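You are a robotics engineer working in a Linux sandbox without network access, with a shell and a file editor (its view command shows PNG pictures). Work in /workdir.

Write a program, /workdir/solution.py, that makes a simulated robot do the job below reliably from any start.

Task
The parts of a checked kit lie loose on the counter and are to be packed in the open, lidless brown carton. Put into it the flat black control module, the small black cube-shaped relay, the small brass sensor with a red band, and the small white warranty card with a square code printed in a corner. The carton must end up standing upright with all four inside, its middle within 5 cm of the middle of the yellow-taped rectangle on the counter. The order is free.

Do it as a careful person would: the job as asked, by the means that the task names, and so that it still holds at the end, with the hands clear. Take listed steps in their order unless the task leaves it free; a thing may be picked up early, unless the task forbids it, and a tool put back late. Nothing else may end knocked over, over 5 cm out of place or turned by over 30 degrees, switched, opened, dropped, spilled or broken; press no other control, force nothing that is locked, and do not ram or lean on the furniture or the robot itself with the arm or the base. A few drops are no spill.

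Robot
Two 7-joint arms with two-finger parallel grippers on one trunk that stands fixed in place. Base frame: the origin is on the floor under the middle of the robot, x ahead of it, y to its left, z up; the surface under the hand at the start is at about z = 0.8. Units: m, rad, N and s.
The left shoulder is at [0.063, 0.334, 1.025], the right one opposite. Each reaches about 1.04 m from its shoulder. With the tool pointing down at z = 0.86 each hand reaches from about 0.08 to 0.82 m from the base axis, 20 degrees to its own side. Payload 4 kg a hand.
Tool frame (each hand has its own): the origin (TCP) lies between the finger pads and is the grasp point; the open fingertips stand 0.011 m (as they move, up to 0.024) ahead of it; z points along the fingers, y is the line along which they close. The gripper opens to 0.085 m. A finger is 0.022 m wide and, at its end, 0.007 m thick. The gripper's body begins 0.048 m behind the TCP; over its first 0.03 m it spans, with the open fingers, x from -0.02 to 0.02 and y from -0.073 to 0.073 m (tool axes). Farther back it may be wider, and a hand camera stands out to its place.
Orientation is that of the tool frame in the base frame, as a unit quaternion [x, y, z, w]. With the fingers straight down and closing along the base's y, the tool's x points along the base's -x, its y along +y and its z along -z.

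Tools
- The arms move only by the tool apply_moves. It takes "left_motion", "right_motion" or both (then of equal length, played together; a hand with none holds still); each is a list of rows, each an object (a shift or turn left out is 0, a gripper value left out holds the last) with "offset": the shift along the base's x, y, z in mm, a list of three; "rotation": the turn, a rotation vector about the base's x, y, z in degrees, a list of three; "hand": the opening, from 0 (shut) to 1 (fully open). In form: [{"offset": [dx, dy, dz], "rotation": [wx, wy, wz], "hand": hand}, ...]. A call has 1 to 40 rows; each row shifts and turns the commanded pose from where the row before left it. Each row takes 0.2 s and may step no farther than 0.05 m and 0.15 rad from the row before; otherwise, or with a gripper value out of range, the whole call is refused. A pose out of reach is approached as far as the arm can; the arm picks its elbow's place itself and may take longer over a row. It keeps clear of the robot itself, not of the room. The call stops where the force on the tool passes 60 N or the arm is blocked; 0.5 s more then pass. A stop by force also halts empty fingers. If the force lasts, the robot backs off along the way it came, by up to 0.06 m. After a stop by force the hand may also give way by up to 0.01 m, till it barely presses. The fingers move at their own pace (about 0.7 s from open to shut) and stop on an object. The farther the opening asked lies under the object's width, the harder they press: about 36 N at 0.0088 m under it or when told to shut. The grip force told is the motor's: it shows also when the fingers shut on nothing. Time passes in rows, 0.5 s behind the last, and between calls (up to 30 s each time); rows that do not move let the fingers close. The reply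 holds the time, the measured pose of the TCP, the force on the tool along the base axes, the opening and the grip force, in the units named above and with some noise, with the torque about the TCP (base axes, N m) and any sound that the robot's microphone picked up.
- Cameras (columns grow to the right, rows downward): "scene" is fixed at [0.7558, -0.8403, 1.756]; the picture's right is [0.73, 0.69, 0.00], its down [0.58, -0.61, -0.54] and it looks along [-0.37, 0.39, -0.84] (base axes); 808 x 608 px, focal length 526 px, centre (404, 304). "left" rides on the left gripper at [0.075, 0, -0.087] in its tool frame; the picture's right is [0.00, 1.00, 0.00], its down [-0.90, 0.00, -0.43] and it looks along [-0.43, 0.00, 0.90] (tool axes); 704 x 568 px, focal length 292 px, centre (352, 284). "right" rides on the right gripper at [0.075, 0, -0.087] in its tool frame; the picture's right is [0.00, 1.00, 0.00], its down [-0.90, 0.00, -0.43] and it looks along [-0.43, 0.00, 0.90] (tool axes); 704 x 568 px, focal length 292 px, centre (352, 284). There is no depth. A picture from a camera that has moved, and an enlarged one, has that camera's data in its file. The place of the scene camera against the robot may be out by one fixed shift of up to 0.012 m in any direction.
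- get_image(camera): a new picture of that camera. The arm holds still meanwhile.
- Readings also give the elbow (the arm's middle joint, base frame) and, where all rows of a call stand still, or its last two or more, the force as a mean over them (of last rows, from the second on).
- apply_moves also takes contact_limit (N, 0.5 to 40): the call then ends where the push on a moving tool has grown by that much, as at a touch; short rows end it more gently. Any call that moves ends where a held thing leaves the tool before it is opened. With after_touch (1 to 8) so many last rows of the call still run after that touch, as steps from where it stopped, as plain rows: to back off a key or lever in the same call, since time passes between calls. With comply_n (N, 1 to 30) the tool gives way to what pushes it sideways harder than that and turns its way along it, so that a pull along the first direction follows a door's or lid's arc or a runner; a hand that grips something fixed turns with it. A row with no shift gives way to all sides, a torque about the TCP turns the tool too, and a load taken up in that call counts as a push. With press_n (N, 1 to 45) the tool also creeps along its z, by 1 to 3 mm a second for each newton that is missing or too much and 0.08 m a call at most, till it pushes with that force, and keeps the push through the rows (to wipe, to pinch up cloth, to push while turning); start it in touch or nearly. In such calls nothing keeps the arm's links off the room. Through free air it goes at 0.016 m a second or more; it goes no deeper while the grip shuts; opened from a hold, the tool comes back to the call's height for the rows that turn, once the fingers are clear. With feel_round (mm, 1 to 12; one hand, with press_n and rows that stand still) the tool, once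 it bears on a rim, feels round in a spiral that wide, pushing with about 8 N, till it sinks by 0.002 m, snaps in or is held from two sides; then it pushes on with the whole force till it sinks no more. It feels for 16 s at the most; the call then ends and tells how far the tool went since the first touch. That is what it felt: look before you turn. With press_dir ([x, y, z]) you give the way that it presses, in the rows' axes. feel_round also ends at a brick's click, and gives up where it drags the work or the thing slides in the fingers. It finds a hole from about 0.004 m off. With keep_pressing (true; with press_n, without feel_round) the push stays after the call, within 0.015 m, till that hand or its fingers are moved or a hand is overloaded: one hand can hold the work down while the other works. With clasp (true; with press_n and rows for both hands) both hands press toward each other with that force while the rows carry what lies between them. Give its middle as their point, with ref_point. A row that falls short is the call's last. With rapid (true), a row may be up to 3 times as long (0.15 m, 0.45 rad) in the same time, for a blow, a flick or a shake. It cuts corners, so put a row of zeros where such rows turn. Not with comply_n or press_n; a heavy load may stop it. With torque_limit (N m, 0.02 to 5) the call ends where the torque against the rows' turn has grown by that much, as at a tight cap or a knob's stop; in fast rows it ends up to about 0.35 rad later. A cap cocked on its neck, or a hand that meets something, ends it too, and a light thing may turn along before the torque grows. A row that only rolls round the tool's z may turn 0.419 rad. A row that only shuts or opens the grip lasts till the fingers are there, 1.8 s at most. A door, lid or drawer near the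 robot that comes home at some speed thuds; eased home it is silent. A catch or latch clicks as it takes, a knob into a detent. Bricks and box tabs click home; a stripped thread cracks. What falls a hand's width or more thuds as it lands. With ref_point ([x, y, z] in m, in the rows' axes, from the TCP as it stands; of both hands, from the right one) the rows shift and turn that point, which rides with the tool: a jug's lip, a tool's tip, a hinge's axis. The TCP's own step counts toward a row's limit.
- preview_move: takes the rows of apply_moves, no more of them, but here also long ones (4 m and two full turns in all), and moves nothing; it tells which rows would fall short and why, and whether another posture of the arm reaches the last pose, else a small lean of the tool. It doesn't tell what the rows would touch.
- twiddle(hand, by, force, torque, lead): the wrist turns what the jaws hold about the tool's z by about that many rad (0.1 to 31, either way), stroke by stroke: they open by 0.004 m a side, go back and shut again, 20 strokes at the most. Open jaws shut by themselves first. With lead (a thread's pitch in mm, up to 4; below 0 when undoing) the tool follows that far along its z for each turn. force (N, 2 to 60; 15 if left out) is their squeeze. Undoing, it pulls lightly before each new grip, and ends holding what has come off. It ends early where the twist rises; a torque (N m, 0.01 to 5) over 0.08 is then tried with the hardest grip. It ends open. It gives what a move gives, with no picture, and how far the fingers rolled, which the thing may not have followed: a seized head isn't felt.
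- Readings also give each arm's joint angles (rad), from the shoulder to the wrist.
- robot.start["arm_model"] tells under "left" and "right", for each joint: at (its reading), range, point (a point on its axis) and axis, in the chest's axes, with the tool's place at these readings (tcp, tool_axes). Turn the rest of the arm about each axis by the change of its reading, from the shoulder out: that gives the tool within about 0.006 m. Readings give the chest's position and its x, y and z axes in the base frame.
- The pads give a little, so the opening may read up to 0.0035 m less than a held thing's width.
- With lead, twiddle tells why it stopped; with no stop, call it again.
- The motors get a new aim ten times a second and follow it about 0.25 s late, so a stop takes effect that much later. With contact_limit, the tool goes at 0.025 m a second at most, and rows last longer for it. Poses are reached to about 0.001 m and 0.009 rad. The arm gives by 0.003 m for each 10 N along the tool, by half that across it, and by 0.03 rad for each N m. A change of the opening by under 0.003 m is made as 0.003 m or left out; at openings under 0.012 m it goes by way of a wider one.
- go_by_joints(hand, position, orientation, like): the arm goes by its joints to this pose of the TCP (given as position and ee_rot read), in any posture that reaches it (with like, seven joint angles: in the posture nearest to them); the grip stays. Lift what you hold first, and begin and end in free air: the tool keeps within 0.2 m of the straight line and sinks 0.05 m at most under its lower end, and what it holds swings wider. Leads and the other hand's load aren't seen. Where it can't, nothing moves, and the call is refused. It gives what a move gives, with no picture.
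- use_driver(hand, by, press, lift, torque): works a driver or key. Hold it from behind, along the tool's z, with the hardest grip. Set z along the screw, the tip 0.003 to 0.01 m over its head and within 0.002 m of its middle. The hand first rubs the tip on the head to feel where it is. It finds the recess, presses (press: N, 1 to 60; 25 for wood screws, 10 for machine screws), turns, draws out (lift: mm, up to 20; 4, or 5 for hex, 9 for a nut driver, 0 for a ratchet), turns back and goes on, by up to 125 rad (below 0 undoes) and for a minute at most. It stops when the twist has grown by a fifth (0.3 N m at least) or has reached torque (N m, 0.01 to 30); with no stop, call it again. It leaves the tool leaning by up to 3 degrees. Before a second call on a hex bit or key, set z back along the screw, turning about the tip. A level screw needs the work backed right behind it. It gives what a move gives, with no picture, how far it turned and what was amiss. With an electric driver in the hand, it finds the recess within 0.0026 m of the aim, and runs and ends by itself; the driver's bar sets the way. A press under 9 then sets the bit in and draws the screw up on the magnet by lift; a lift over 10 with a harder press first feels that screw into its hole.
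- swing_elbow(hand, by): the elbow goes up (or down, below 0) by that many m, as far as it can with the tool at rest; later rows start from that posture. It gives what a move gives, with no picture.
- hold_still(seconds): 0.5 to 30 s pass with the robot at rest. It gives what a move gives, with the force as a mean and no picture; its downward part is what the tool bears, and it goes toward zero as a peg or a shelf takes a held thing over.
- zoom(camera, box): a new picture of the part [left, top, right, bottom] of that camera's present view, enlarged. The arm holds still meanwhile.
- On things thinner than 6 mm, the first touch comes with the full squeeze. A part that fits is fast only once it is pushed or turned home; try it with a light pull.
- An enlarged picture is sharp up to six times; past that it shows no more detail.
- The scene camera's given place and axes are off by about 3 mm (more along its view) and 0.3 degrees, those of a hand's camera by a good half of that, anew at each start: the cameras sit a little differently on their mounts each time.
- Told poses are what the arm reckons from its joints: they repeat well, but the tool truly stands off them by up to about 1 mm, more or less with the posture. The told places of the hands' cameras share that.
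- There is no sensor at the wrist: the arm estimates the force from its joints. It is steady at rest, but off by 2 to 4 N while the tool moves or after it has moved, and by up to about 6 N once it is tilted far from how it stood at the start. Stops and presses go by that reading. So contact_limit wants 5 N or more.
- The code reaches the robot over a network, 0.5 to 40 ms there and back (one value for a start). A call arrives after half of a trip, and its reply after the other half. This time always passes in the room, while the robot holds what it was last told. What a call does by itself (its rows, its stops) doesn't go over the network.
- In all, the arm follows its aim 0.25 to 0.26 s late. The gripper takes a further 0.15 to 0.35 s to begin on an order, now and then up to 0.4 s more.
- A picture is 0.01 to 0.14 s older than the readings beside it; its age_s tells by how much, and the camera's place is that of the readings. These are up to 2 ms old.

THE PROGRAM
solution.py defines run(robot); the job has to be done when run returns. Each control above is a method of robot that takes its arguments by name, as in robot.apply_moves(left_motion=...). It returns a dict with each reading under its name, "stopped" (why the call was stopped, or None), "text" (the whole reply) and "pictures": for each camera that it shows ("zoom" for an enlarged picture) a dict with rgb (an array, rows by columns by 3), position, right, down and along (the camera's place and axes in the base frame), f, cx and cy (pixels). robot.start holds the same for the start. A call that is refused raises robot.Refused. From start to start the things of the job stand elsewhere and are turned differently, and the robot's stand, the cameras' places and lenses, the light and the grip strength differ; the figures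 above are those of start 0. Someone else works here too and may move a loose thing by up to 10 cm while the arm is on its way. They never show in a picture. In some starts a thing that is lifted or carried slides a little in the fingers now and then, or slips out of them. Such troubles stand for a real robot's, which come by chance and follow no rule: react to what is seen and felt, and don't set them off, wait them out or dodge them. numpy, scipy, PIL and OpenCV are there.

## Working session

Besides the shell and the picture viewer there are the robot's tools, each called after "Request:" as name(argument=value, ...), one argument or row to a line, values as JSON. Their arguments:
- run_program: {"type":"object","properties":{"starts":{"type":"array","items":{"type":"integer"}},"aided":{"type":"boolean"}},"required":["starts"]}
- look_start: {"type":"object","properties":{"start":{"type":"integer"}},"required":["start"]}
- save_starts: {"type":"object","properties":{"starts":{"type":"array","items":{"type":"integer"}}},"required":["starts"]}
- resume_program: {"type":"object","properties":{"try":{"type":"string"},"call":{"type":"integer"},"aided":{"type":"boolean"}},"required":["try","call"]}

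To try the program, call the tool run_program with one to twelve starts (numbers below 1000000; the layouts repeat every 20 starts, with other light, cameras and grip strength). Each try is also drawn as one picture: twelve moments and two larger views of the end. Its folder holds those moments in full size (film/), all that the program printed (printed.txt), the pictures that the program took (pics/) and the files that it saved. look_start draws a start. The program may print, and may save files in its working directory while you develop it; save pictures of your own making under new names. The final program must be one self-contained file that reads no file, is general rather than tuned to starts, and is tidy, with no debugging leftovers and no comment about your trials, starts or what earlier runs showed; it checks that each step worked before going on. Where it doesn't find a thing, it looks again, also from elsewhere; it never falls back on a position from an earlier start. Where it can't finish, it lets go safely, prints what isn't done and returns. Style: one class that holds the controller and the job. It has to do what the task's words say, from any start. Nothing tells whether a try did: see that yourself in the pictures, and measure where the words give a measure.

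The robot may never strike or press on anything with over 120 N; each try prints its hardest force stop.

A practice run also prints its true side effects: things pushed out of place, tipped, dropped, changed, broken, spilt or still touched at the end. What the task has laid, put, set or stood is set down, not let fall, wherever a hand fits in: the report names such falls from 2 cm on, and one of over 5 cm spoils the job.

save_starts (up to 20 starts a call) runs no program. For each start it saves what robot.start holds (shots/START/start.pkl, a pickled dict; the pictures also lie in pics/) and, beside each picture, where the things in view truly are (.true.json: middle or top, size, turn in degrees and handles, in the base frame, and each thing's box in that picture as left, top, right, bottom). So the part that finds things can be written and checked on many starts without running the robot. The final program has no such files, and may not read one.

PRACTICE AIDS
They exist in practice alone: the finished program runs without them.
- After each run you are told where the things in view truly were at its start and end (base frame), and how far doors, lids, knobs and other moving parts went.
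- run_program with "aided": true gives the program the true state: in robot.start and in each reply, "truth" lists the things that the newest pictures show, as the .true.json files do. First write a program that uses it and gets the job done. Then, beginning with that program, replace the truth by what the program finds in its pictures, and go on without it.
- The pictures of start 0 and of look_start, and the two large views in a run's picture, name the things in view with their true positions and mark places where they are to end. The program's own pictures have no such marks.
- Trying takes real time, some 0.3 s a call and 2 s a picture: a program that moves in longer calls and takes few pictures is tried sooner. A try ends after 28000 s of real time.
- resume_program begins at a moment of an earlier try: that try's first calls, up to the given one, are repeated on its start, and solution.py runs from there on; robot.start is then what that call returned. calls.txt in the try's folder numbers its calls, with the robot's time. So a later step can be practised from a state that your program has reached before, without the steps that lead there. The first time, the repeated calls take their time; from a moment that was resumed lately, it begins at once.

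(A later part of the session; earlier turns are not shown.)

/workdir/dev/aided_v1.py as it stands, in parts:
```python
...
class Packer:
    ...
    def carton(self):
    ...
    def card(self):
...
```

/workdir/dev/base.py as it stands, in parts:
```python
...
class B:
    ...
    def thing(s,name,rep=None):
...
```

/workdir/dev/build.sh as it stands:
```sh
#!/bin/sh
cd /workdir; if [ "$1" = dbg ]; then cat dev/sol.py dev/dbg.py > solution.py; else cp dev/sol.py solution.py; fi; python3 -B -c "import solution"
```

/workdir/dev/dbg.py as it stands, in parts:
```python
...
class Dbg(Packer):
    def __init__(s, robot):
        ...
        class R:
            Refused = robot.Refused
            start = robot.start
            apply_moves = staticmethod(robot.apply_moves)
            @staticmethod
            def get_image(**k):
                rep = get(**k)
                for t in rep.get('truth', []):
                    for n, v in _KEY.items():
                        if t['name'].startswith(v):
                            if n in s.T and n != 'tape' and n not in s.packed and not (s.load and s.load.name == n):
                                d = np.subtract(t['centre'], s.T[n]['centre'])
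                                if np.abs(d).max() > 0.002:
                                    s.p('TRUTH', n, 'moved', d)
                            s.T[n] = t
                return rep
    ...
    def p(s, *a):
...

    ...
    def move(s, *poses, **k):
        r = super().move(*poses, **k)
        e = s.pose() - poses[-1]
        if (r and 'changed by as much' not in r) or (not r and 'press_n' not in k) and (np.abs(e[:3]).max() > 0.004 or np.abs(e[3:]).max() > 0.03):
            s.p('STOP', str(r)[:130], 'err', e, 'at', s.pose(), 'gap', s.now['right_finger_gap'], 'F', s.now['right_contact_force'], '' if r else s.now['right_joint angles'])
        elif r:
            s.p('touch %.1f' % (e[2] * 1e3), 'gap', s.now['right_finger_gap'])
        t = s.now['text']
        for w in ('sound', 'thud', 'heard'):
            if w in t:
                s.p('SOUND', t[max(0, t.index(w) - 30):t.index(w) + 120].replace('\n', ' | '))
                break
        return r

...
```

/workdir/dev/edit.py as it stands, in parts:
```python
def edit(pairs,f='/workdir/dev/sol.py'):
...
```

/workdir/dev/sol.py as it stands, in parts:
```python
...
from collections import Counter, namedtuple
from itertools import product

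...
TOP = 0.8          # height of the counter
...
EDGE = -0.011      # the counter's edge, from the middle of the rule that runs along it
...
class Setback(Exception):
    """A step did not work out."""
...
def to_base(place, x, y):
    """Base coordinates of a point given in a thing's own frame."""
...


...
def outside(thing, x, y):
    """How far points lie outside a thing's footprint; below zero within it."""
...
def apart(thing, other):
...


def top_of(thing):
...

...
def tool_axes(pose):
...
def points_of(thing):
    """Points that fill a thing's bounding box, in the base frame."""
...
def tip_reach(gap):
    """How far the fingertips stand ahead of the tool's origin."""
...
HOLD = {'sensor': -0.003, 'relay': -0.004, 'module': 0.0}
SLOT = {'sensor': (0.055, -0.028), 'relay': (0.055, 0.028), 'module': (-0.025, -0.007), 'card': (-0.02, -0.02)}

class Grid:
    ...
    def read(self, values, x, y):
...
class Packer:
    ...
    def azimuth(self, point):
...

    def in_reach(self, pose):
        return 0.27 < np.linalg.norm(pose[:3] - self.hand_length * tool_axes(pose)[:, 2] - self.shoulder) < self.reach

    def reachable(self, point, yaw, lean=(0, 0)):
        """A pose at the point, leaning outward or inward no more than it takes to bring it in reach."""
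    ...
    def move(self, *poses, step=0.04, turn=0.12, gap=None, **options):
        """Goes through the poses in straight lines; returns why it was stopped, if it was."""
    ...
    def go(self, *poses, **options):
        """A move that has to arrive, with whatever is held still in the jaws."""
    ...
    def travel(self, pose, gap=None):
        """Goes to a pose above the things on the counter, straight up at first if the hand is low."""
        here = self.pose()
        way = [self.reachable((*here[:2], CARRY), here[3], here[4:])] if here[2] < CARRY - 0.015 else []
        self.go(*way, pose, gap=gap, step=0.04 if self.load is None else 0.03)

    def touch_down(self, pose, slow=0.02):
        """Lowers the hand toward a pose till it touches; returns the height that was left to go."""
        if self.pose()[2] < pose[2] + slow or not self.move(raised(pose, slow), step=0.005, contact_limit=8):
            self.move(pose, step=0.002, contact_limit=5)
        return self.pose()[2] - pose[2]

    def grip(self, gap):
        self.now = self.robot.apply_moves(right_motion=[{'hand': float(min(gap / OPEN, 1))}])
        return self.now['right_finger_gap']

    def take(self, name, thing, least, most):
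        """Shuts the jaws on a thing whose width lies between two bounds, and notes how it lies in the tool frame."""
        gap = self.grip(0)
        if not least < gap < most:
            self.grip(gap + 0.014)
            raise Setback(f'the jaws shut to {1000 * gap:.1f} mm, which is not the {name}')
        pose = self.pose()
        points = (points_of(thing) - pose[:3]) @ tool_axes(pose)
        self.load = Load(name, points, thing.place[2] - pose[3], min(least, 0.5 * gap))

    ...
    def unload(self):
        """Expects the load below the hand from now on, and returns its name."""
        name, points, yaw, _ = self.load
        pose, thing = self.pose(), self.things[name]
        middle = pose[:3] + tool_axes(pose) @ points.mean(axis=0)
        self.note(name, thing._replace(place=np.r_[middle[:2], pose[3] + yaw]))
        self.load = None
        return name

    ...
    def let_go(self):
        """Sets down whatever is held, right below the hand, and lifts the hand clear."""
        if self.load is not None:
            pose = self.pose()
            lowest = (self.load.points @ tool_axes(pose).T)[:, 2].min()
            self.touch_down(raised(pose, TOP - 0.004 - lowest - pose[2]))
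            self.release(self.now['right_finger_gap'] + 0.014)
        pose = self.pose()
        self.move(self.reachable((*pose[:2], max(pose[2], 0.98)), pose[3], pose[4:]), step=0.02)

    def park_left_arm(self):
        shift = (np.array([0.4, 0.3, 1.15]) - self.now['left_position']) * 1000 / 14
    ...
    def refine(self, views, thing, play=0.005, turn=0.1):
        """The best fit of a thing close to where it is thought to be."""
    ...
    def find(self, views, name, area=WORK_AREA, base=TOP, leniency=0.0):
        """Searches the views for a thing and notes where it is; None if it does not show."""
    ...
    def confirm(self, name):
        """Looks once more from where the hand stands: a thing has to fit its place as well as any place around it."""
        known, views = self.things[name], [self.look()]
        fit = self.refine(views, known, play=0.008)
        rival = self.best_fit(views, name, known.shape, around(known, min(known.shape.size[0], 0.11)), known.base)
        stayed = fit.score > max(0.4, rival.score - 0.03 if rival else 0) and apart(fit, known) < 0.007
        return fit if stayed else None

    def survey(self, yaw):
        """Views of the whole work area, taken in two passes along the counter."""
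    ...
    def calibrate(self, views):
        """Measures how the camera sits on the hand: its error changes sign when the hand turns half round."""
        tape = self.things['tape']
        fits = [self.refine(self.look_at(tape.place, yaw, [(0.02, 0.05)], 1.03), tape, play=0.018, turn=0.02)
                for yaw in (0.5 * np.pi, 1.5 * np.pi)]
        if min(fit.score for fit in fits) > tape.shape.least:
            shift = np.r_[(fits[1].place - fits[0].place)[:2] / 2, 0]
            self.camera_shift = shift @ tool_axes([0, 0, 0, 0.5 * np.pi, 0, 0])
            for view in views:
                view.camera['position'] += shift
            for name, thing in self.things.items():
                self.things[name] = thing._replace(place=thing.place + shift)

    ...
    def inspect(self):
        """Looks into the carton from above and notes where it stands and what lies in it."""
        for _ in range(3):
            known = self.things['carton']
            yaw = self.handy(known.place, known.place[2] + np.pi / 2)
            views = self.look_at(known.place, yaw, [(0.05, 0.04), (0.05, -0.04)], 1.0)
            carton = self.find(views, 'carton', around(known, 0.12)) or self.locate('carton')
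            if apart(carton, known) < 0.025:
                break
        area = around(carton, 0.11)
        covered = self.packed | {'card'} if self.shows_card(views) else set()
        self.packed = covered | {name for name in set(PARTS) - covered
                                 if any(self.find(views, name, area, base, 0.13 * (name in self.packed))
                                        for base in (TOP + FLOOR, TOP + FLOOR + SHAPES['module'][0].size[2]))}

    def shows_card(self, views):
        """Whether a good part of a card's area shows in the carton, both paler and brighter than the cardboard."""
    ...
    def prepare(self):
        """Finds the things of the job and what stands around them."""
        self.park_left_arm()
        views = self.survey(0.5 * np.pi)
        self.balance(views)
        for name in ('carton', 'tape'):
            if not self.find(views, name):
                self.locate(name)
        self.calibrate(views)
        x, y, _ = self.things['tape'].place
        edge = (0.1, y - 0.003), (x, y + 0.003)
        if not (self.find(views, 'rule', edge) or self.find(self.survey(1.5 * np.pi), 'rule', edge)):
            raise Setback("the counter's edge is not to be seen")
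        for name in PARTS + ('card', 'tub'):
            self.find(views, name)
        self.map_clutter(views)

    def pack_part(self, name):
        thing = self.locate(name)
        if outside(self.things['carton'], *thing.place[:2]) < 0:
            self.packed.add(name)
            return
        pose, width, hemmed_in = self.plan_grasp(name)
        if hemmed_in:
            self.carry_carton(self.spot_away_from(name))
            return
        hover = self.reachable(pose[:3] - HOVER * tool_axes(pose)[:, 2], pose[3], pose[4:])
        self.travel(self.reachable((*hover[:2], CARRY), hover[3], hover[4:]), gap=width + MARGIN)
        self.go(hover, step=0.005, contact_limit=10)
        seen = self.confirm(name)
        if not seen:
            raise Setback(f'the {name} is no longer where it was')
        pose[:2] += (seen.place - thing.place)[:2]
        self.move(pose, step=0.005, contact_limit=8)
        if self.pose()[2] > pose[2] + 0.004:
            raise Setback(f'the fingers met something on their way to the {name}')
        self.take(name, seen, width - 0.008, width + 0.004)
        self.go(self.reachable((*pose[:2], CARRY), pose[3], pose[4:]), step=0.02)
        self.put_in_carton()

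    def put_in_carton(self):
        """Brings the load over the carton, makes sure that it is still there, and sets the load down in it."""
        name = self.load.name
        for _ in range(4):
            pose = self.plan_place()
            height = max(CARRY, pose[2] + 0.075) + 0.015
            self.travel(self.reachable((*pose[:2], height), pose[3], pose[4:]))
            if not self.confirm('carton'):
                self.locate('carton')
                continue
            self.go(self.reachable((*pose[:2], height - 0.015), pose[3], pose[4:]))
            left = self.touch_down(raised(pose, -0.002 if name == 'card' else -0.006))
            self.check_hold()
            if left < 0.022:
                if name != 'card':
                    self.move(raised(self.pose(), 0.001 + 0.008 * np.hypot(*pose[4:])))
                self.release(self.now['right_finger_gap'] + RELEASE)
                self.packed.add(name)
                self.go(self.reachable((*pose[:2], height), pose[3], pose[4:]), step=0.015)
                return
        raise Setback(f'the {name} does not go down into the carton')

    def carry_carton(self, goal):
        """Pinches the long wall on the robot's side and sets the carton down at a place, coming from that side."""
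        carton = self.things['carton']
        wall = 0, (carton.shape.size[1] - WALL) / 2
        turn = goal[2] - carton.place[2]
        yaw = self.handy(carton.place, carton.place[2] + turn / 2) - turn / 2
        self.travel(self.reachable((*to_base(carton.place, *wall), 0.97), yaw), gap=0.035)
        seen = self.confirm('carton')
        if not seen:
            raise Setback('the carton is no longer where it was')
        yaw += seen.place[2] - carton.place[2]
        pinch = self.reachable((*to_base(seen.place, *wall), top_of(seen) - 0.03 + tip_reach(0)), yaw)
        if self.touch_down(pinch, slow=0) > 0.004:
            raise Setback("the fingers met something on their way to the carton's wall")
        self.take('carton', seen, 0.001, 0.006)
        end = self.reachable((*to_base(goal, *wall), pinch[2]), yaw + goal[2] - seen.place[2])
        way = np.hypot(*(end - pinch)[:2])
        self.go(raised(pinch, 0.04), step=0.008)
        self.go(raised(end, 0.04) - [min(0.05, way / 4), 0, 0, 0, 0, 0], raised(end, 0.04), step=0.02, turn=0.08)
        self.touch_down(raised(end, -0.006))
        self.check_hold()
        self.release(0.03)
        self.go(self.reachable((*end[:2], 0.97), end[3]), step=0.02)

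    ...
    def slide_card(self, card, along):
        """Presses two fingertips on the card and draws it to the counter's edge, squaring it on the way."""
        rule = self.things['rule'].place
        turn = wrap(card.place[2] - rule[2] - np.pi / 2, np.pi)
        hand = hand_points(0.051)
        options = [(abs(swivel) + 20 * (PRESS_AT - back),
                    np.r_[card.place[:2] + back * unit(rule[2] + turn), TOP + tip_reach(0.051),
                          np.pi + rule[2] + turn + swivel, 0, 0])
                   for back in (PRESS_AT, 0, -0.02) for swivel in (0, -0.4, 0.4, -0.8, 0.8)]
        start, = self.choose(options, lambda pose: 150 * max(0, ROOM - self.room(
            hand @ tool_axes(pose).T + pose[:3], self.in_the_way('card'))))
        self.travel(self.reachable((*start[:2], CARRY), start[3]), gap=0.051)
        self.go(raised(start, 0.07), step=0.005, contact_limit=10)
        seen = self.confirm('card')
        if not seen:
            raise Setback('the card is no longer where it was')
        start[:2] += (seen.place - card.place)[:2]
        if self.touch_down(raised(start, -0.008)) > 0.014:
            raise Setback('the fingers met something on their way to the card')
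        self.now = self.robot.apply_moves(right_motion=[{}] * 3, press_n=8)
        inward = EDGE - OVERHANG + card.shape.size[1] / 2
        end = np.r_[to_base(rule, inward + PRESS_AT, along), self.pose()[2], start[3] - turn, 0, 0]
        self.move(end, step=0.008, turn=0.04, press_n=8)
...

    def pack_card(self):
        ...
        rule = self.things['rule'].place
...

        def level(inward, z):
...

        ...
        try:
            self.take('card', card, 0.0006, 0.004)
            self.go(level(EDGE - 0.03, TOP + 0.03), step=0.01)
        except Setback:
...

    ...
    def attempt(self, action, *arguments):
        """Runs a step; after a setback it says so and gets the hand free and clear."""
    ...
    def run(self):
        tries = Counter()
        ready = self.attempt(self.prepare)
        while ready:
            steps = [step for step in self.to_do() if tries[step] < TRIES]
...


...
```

```bash
cd /workdir; cat dev/edit.py; cp dev/sol.py dev/sol_007.py; cat > /tmp/e.py <<'E'
exec(open('/workdir/dev/edit.py').read())
edit([
("""'module': (-0.025, -0.007), 'card': (-0.02, -0.02)}""","""'module': (-0.025, 0.0), 'card': (-0.02, 0.0)}"""),
("""    def in_reach(self, pose):
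        return 0.27 < np.linalg.norm(pose[:3] - self.hand_length * tool_axes(pose)[:, 2] - self.shoulder) < self.reach
""","""    def wrist(self, pose):
        return pose[:3] - self.hand_length * tool_axes(pose)[:, 2]

    def in_reach(self, pose):
        return 0.27 < np.linalg.norm(self.wrist(pose) - self.shoulder) < self.reach
"""),
("""        self.go(*way, pose, gap=gap, step=0.04 if self.load is None else 0.03)

""","""        self.go(*way, pose, gap=gap, step=0.04 if self.load is None else 0.03)
        if self.unwind():
            self.go(pose)

    def unwind(self):
        \"\"\"Turns the shoulder back to face the wrist: with the upper arm upright it drifts round toward its stop.\"\"\"
        pose, joints = self.pose(), self.now['right_joint angles']
        facing = self.azimuth(self.wrist(pose))
        if joints[1] > 0.35 or abs(joints[0] - facing) < 0.5:
            return False
        self.move(self.reachable((*pose[:2], max(pose[2], 1.02)), pose[3], pose[4:]))
        self.now = self.robot.go_by_joints(
            hand='right', position=self.now['right_position'], orientation=self.now['right_ee_rot'],
            like=[float(facing), abs(joints[1]), 0.0, *joints[3:]])
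        return True

"""),
("""        self.move(self.reachable((*pose[:2], max(pose[2], 0.98)), pose[3], pose[4:]), step=0.02)
""","""        self.move(self.reachable((*pose[:2], max(pose[2], 0.98)), pose[3], pose[4:]), step=0.02)
        self.unwind()
"""),
("""        stayed = fit.score > max(0.4, rival.score - 0.03 if rival else 0) and apart(fit, known) < 0.007
        return fit if stayed else None
""","""        return fit.score > max(0.33, rival.score - 0.03 if rival else 0) and apart(fit, known) < 0.008
"""),
("fit = self.refine(views, known, play=0.008)","fit = self.refine(views, known, play=0.009)"),
("self.camera_shift = shift @","self.camera_shift += shift @"),
("""        \"\"\"Looks into the carton from above and notes where it stands and what lies in it.\"\"\"
""","""        \"\"\"Looks into the carton from above and notes where it stands and what lies in it.

        In the shade of the walls the card looks like cardboard: once let go in there, it is out only if it shows outside.
        \"\"\"
"""),
("""        covered = self.packed | {'card'} if self.shows_card(views) else set()
""","""        holds_card = self.shows_card(views) or 'card' in self.packed and not self.find(self.survey(yaw), 'card')
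        covered = self.packed | {'card'} if holds_card else set()
"""),
("""        self.park_left_arm()
        views = self.survey""","""        self.unwind()
        views = self.survey"""),
("""        seen = self.confirm(name)
        if not seen:
            raise Setback(f'the {name} is no longer where it was')
        pose[:2] += (seen.place - thing.place)[:2]
""","""        if not self.confirm(name):
            raise Setback(f'the {name} is no longer where it was')
"""),
("self.take(name, seen, width","self.take(name, width"),
("""        seen = self.confirm('carton')
        if not seen:
            raise Setback('the carton is no longer where it was')
        yaw += seen.place[2] - carton.place[2]
        pinch = self.reachable((*to_base(seen.place, *wall), top_of(seen) - 0.03 + tip_reach(0)), yaw)
""","""        if not self.confirm('carton'):
            raise Setback('the carton is no longer where it was')
        pinch = self.reachable((*to_base(carton.place, *wall), top_of(carton) - 0.03 + tip_reach(0)), yaw)
"""),
("self.take('carton', seen, ","self.take('carton', "),
("yaw + goal[2] - seen.place[2])","yaw + turn)"),
("""        seen = self.confirm('card')
        if not seen:
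            raise Setback('the card is no longer where it was')
        start[:2] += (seen.place - card.place)[:2]
""","""        if not self.confirm('card'):
            raise Setback('the card is no longer where it was')
"""),
("self.take('card', card, ","self.take('card', "),
("level(EDGE - 0.03, TOP + 0.03)","level(EDGE - 0.03, TOP + 0.018)"),
("def take(self, name, thing, least, most):","def take(self, name, least, most):"),
("""        pose = self.pose()
        points = (points_of(thing) - pose[:3])""","""        pose, thing = self.pose(), self.things[name]
        points = (points_of(thing) - pose[:3])"""),
("""        ready = self.attempt(self.prepare)
""","""        ready = self.attempt(self.park_left_arm) and any(self.attempt(self.prepare) for _ in range(3))
"""),
])
edit([("""            apply_moves = staticmethod(robot.apply_moves)
""","""            apply_moves = staticmethod(robot.apply_moves)
            @staticmethod
            def go_by_joints(**k):
                a = s.now['right_joint angles']; r = robot.go_by_joints(**k)
                s.p('unwind', np.round(a, 2), np.round(r['right_joint angles'], 2), s.pose(), s.load and s.load.name, 'dt %.1f' % (r['time_s'] - s.now['time_s']), r['stopped'])
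                return r
"""),
("np.abs(e[:3]).max() > 0.004 or","np.abs(e[:3]).max() > 0.0055 or")],f='/workdir/dev/dbg.py')
E
python /tmp/e.py; grep -n "survey(" dev/sol.py; awk 'length>120' dev/sol.py
```

```text
def edit(pairs,f='/workdir/dev/sol.py'):
    s=open(f).read()
    for a,b in pairs:
        assert s.count(a)==1,(s.count(a),a)
        s=s.replace(a,b)
    open(f,'w').write(s)
564:    def survey(self, yaw):
574:                self.find(self.survey(wide), name)
626:        holds_card = self.shows_card(views) or 'card' in self.packed and not self.find(self.survey(yaw), 'card')
759:        views = self.survey(0.5 * np.pi)
767:        if not (self.find(views, 'rule', edge) or self.find(self.survey(1.5 * np.pi), 'rule', edge)):
        In the shade of the walls the card looks like cardboard: once let go in there, it is out only if it shows outside.
```

```bash
cd /workdir; cat > /tmp/e.py <<'E'
exec(open('/workdir/dev/edit.py').read())
edit([
("""        In the shade of the walls the card looks like cardboard: once let go in there, it is out only if it shows outside.
""","""        In the walls' shade the card looks like cardboard: once let go in there, it is out only if it shows outside.
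"""),
("""        holds_card = self.shows_card(views) or 'card' in self.packed and not self.find(self.survey(yaw), 'card')
""","""        holds_card = self.shows_card(views) or ('card' in self.packed and not self.find(self.survey(), 'card'))
"""),
("def survey(self, yaw):","def survey(self, yaw=0.5 * np.pi):"),
("views = self.survey(0.5 * np.pi)","views = self.survey()"),
("""        self.now = self.robot.go_by_joints(
            hand='right', position=self.now['right_position'], orientation=self.now['right_ee_rot'],
            like=[float(facing), abs(joints[1]), 0.0, *joints[3:]])
""","""        with suppress(self.robot.Refused):
            self.now = self.robot.go_by_joints(
                hand='right', position=self.now['right_position'], orientation=self.now['right_ee_rot'],
                like=[float(facing), abs(joints[1]), 0.0, *joints[3:]])
"""),
("from itertools import product","from contextlib import suppress\nfrom itertools import product"),
])
E
python /tmp/e.py; cat dev/off2.py
```

```text
exec(open('/workdir/dev/off.py').read())
for n in range(20):
    T=layout(n); p=Packer(Fake(n)); seed(p,T); p.clutter=lambda x,y:x*0+1; s='%2d'%n; t0=time.time()
    for k in PARTS:
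        pose,w,hem=p.plan_grasp(k); t=p.things[k]
        pts=hand_points(min(w+MARGIN,OPEN))@tool_axes(pose).T+pose[:3]
        pr=np.degrees(to_own((0,0,pose[3]),*pose[4:]))
        s+=' | %s w%.0f sw%3.0f p%3.0f r%3.0f room%3.0f%s'%(k[:3],w*1e3,np.degrees(wrap(pose[3]-t.place[2],np.pi/2)),*pr,min(99,1e3*p.room(pts,p.in_the_way(k))),' HEM' if hem else '')
        p.load=Load(k,(points_of(t)-pose[:3])@tool_axes(pose),0); p.now=dict(p.now,right_finger_gap=w)
        q=p.plan_place(); A=tool_axes(q); mid=p.load.points.mean(0)@A.T+q[:3]; ca=p.things['carton']
        s+=' > %3.0f %3.0f z%.0f p%3.0f r%3.0f'%(*np.multiply(to_own(ca.place,*mid[:2]),1e3),(mid[2]-TOP)*1e3,*np.degrees(to_own((0,0,q[3]),*q[4:])))
        p.things[k]=t._replace(place=np.r_[mid[:2],t.place[2]+q[3]-pose[3]],base=TOP+FLOOR); p.packed.add(k)
    p.note('carton',ca._replace(place=p.carton_goal())); ca=p.things['carton']
    lv=np.array([0.2,0,TOP,np.pi/2,np.pi/2,0]); card=p.things['card']._replace(place=np.array([0.2+0.0365,0,np.pi/2]))
    p.load=Load('card',(points_of(card)-lv[:3])@tool_axes(lv),0); p.now=dict(p.now,right_finger_gap=0.0012)
    q=p.plan_place(); mid=p.load.points.mean(0)@tool_axes(q).T+q[:3]
    s+=' | card %3.0f %3.0f z%.0f yaw%.0f p%3.0f r%3.0f'%(*np.multiply(to_own(ca.place,*mid[:2]),1e3),(mid[2]-TOP)*1e3,np.degrees(q[3]),*np.degrees(to_own((0,0,q[3]),*q[4:])))
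    print(s,'%.0fs'%(time.time()-t0),flush=True)
```

```bash
cd /workdir; sed -i 's/tool_axes(pose),0)/tool_axes(pose),0,0)/; s/tool_axes(lv),0)/tool_axes(lv),0,0)/' dev/off2.py; python dev/off2.py; dev/build.sh dbg; python -c "import ast;ast.parse(open('solution.py').read())"
```

```text
 0 | sen w21 sw  0 p -0 r  0 room 33 >  55 -28 z16 p  0 r-20 | rel w28 sw  0 p -0 r 10 room 10 >  50  28 z19 p  0 r 20 | mod w70 sw  0 p  0 r -0 room 99 > -25  -0 z26 p -0 r 15 | card -20  -0 z64 yaw90 p  0 r-26 2s
 1 | sen w21 sw  0 p 10 r  0 room  9 >  55 -21 z19 p  0 r-20 | rel w28 sw  0 p  0 r -0 room 22 >  50  28 z21 p  0 r-20 | mod w70 sw  0 p -0 r  0 room 15 > -25  -0 z26 p -0 r 15 | card -20  -0 z64 yaw90 p  0 r-26 2s
 2 | sen w21 sw  0 p-15 r  0 room  8 >  55 -21 z18 p-10 r 20 | rel w28 sw  0 p  0 r -0 room 61 >  50  28 z21 p  0 r 20 | mod w70 sw  0 p -0 r -5 room 15 > -25   0 z20 p  0 r-10 | card -20  -0 z64 yaw90 p  0 r-26 2s
 3 | sen w21 sw  0 p  0 r -0 room 45 >  55 -28 z16 p  0 r-20 | rel w28 sw  0 p  0 r  0 room 98 >  50  28 z21 p  0 r-20 | mod w70 sw  0 p -0 r  0 room 99 > -25   0 z26 p -0 r 15 | card -20  -0 z64 yaw90 p  0 r-26 2s
 4 | sen w21 sw  0 p -0 r  0 room 24 >  55 -28 z16 p  0 r 20 | rel w28 sw  0 p -0 r  0 room 96 >  50  28 z21 p  0 r 20 | mod w70 sw  0 p -0 r  0 room 99 > -25   0 z26 p  0 r-15 | card -20  -0 z64 yaw90 p  0 r-26 2s
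 5 | sen w21 sw  0 p -5 r -0 room 20 >  55 -21 z18 p  0 r-20 | rel w28 sw  0 p  0 r -0 room 38 >  50  28 z21 p  0 r-20 | mod w70 sw  0 p  0 r -0 room 15 > -25  -0 z26 p  0 r 15 | card -20  -0 z64 yaw90 p  0 r-26 2s
 6 | sen w21 sw  0 p -0 r  0 room 99 >  55 -28 z16 p  0 r-20 | rel w28 sw  0 p  0 r -0 room 46 >  50  28 z21 p  0 r-20 | mod w70 sw  0 p  0 r -0 room 83 > -25   0 z26 p  0 r 15 | card -20  -0 z64 yaw90 p  0 r-26 2s
 7 | sen w21 sw  0 p  0 r -0 room 33 >  55 -28 z16 p  0 r 20 | rel w28 sw  0 p -0 r  0 room 83 >  50  28 z21 p  0 r 20 | mod w70 sw  0 p  0 r -0 room 99 > -25  -0 z26 p  0 r-15 | card -20  -0 z64 yaw90 p  0 r-26 2s
 8 | sen w21 sw  0 p  0 r -0 room 64 >  55 -28 z16 p -0 r-20 | rel w28 sw  0 p  0 r -0 room 73 >  50  28 z21 p -0 r-20 | mod w70 sw  0 p  0 r  0 room 99 > -25  -0 z26 p  0 r 15 | card -20   0 z64 yaw90 p  0 r-26 2s
 9 | sen w21 sw -0 p  0 r  0 room 19 >  55 -28 z16 p  0 r-20 | rel w28 sw  0 p -0 r  0 room 99 >  50  28 z21 p  0 r-20 | mod w70 sw  0 p -0 r  0 room 99 > -25  -0 z26 p  0 r 15 | card -20  -0 z64 yaw90 p  0 r-26 1s
10 | sen w21 sw  0 p  0 r -0 room 30 >  55 -28 z16 p  0 r-20 | rel w28 sw  0 p -0 r  0 room 22 >  50  28 z21 p  0 r-20 | mod w70 sw  0 p  0 r -0 room 99 > -25  -0 z26 p  0 r 15 | card -20  -0 z64 yaw90 p  0 r-26 2s
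11 | sen w21 sw  0 p  0 r -0 room 23 >  55 -28 z16 p  0 r-20 | rel w28 sw  0 p  0 r  0 room 97 >  50  28 z21 p  0 r-20 | mod w70 sw  0 p  0 r -0 room 99 > -25  -0 z26 p  0 r 15 | card -20  -0 z64 yaw90 p  0 r-26 2s
12 | sen w21 sw  0 p  0 r -0 room 58 >  55 -28 z16 p  0 r-20 | rel w28 sw  0 p -0 r  0 room 30 >  50  28 z21 p  0 r-20 | mod w70 sw  0 p  0 r -0 room 99 > -25   0 z26 p  0 r 15 | card -20  -0 z64 yaw90 p  0 r-26 2s
13 | sen w21 sw  0 p  0 r -0 room 53 >  55 -28 z16 p  0 r-20 | rel w28 sw  0 p -0 r  0 room 99 >  50  28 z21 p  0 r-20 | mod w70 sw  0 p -0 r  0 room 99 > -25   0 z26 p -0 r 15 | card -20  -0 z64 yaw90 p  0 r-26 2s
14 | sen w21 sw  0 p -0 r  0 room 23 >  55 -28 z16 p  0 r-20 | rel w28 sw  0 p  0 r -0 room 86 >  50  28 z21 p  0 r-20 | mod w70 sw  0 p  0 r -0 room 99 > -25  -0 z26 p  0 r 15 | card -20  -0 z64 yaw90 p  0 r-26 2s
15 | sen w21 sw  0 p -5 r  0 room 99 >  55 -21 z18 p  0 r-20 | rel w28 sw  0 p -0 r  0 room  8 >  50  28 z21 p  0 r-20 | mod w70 sw  0 p  0 r -0 room 99 > -25  -0 z26 p  0 r 15 | card -20  -0 z64 yaw90 p  0 r-26 2s
16 | sen w21 sw  0 p  0 r  0 room 14 >  55 -28 z16 p  0 r-20 | rel w28 sw  0 p -0 r  0 room 99 >  50  28 z21 p  0 r-20 | mod w70 sw  0 p -0 r  0 room 99 > -25   0 z26 p  0 r 15 | card -20  -0 z64 yaw90 p  0 r-26 2s
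17 | sen w21 sw  0 p  0 r -0 room 48 >  55 -28 z16 p  0 r-20 | rel w28 sw  0 p  0 r -0 room 30 >  50  28 z21 p  0 r-20 | mod w70 sw  0 p  0 r -0 room 99 > -25  -0 z26 p -0 r 15 | card -20  -0 z64 yaw90 p  0 r-26 1s
18 | sen w44 sw  0 p  5 r  0 room  8 >  45 -28 z21 p  0 r-20 | rel w28 sw  0 p  0 r -0 room 99 >  50  28 z21 p  0 r-20 | mod w70 sw  0 p -0 r  0 room 99 > -25   0 z26 p  0 r 15 | card -20   0 z64 yaw90 p  0 r-26 2s
19 | sen w21 sw  0 p-10 r  0 room 23 >  55 -28 z16 p-10 r-20 | rel w28 sw  0 p -5 r -0 room 10 >  50  28 z22 p  0 r-20 | mod w70 sw  0 p  0 r  0 room 99 > -25  -0 z26 p  0 r 15 | card -20  -0 z64 yaw90 p  0 r-26 2s
```

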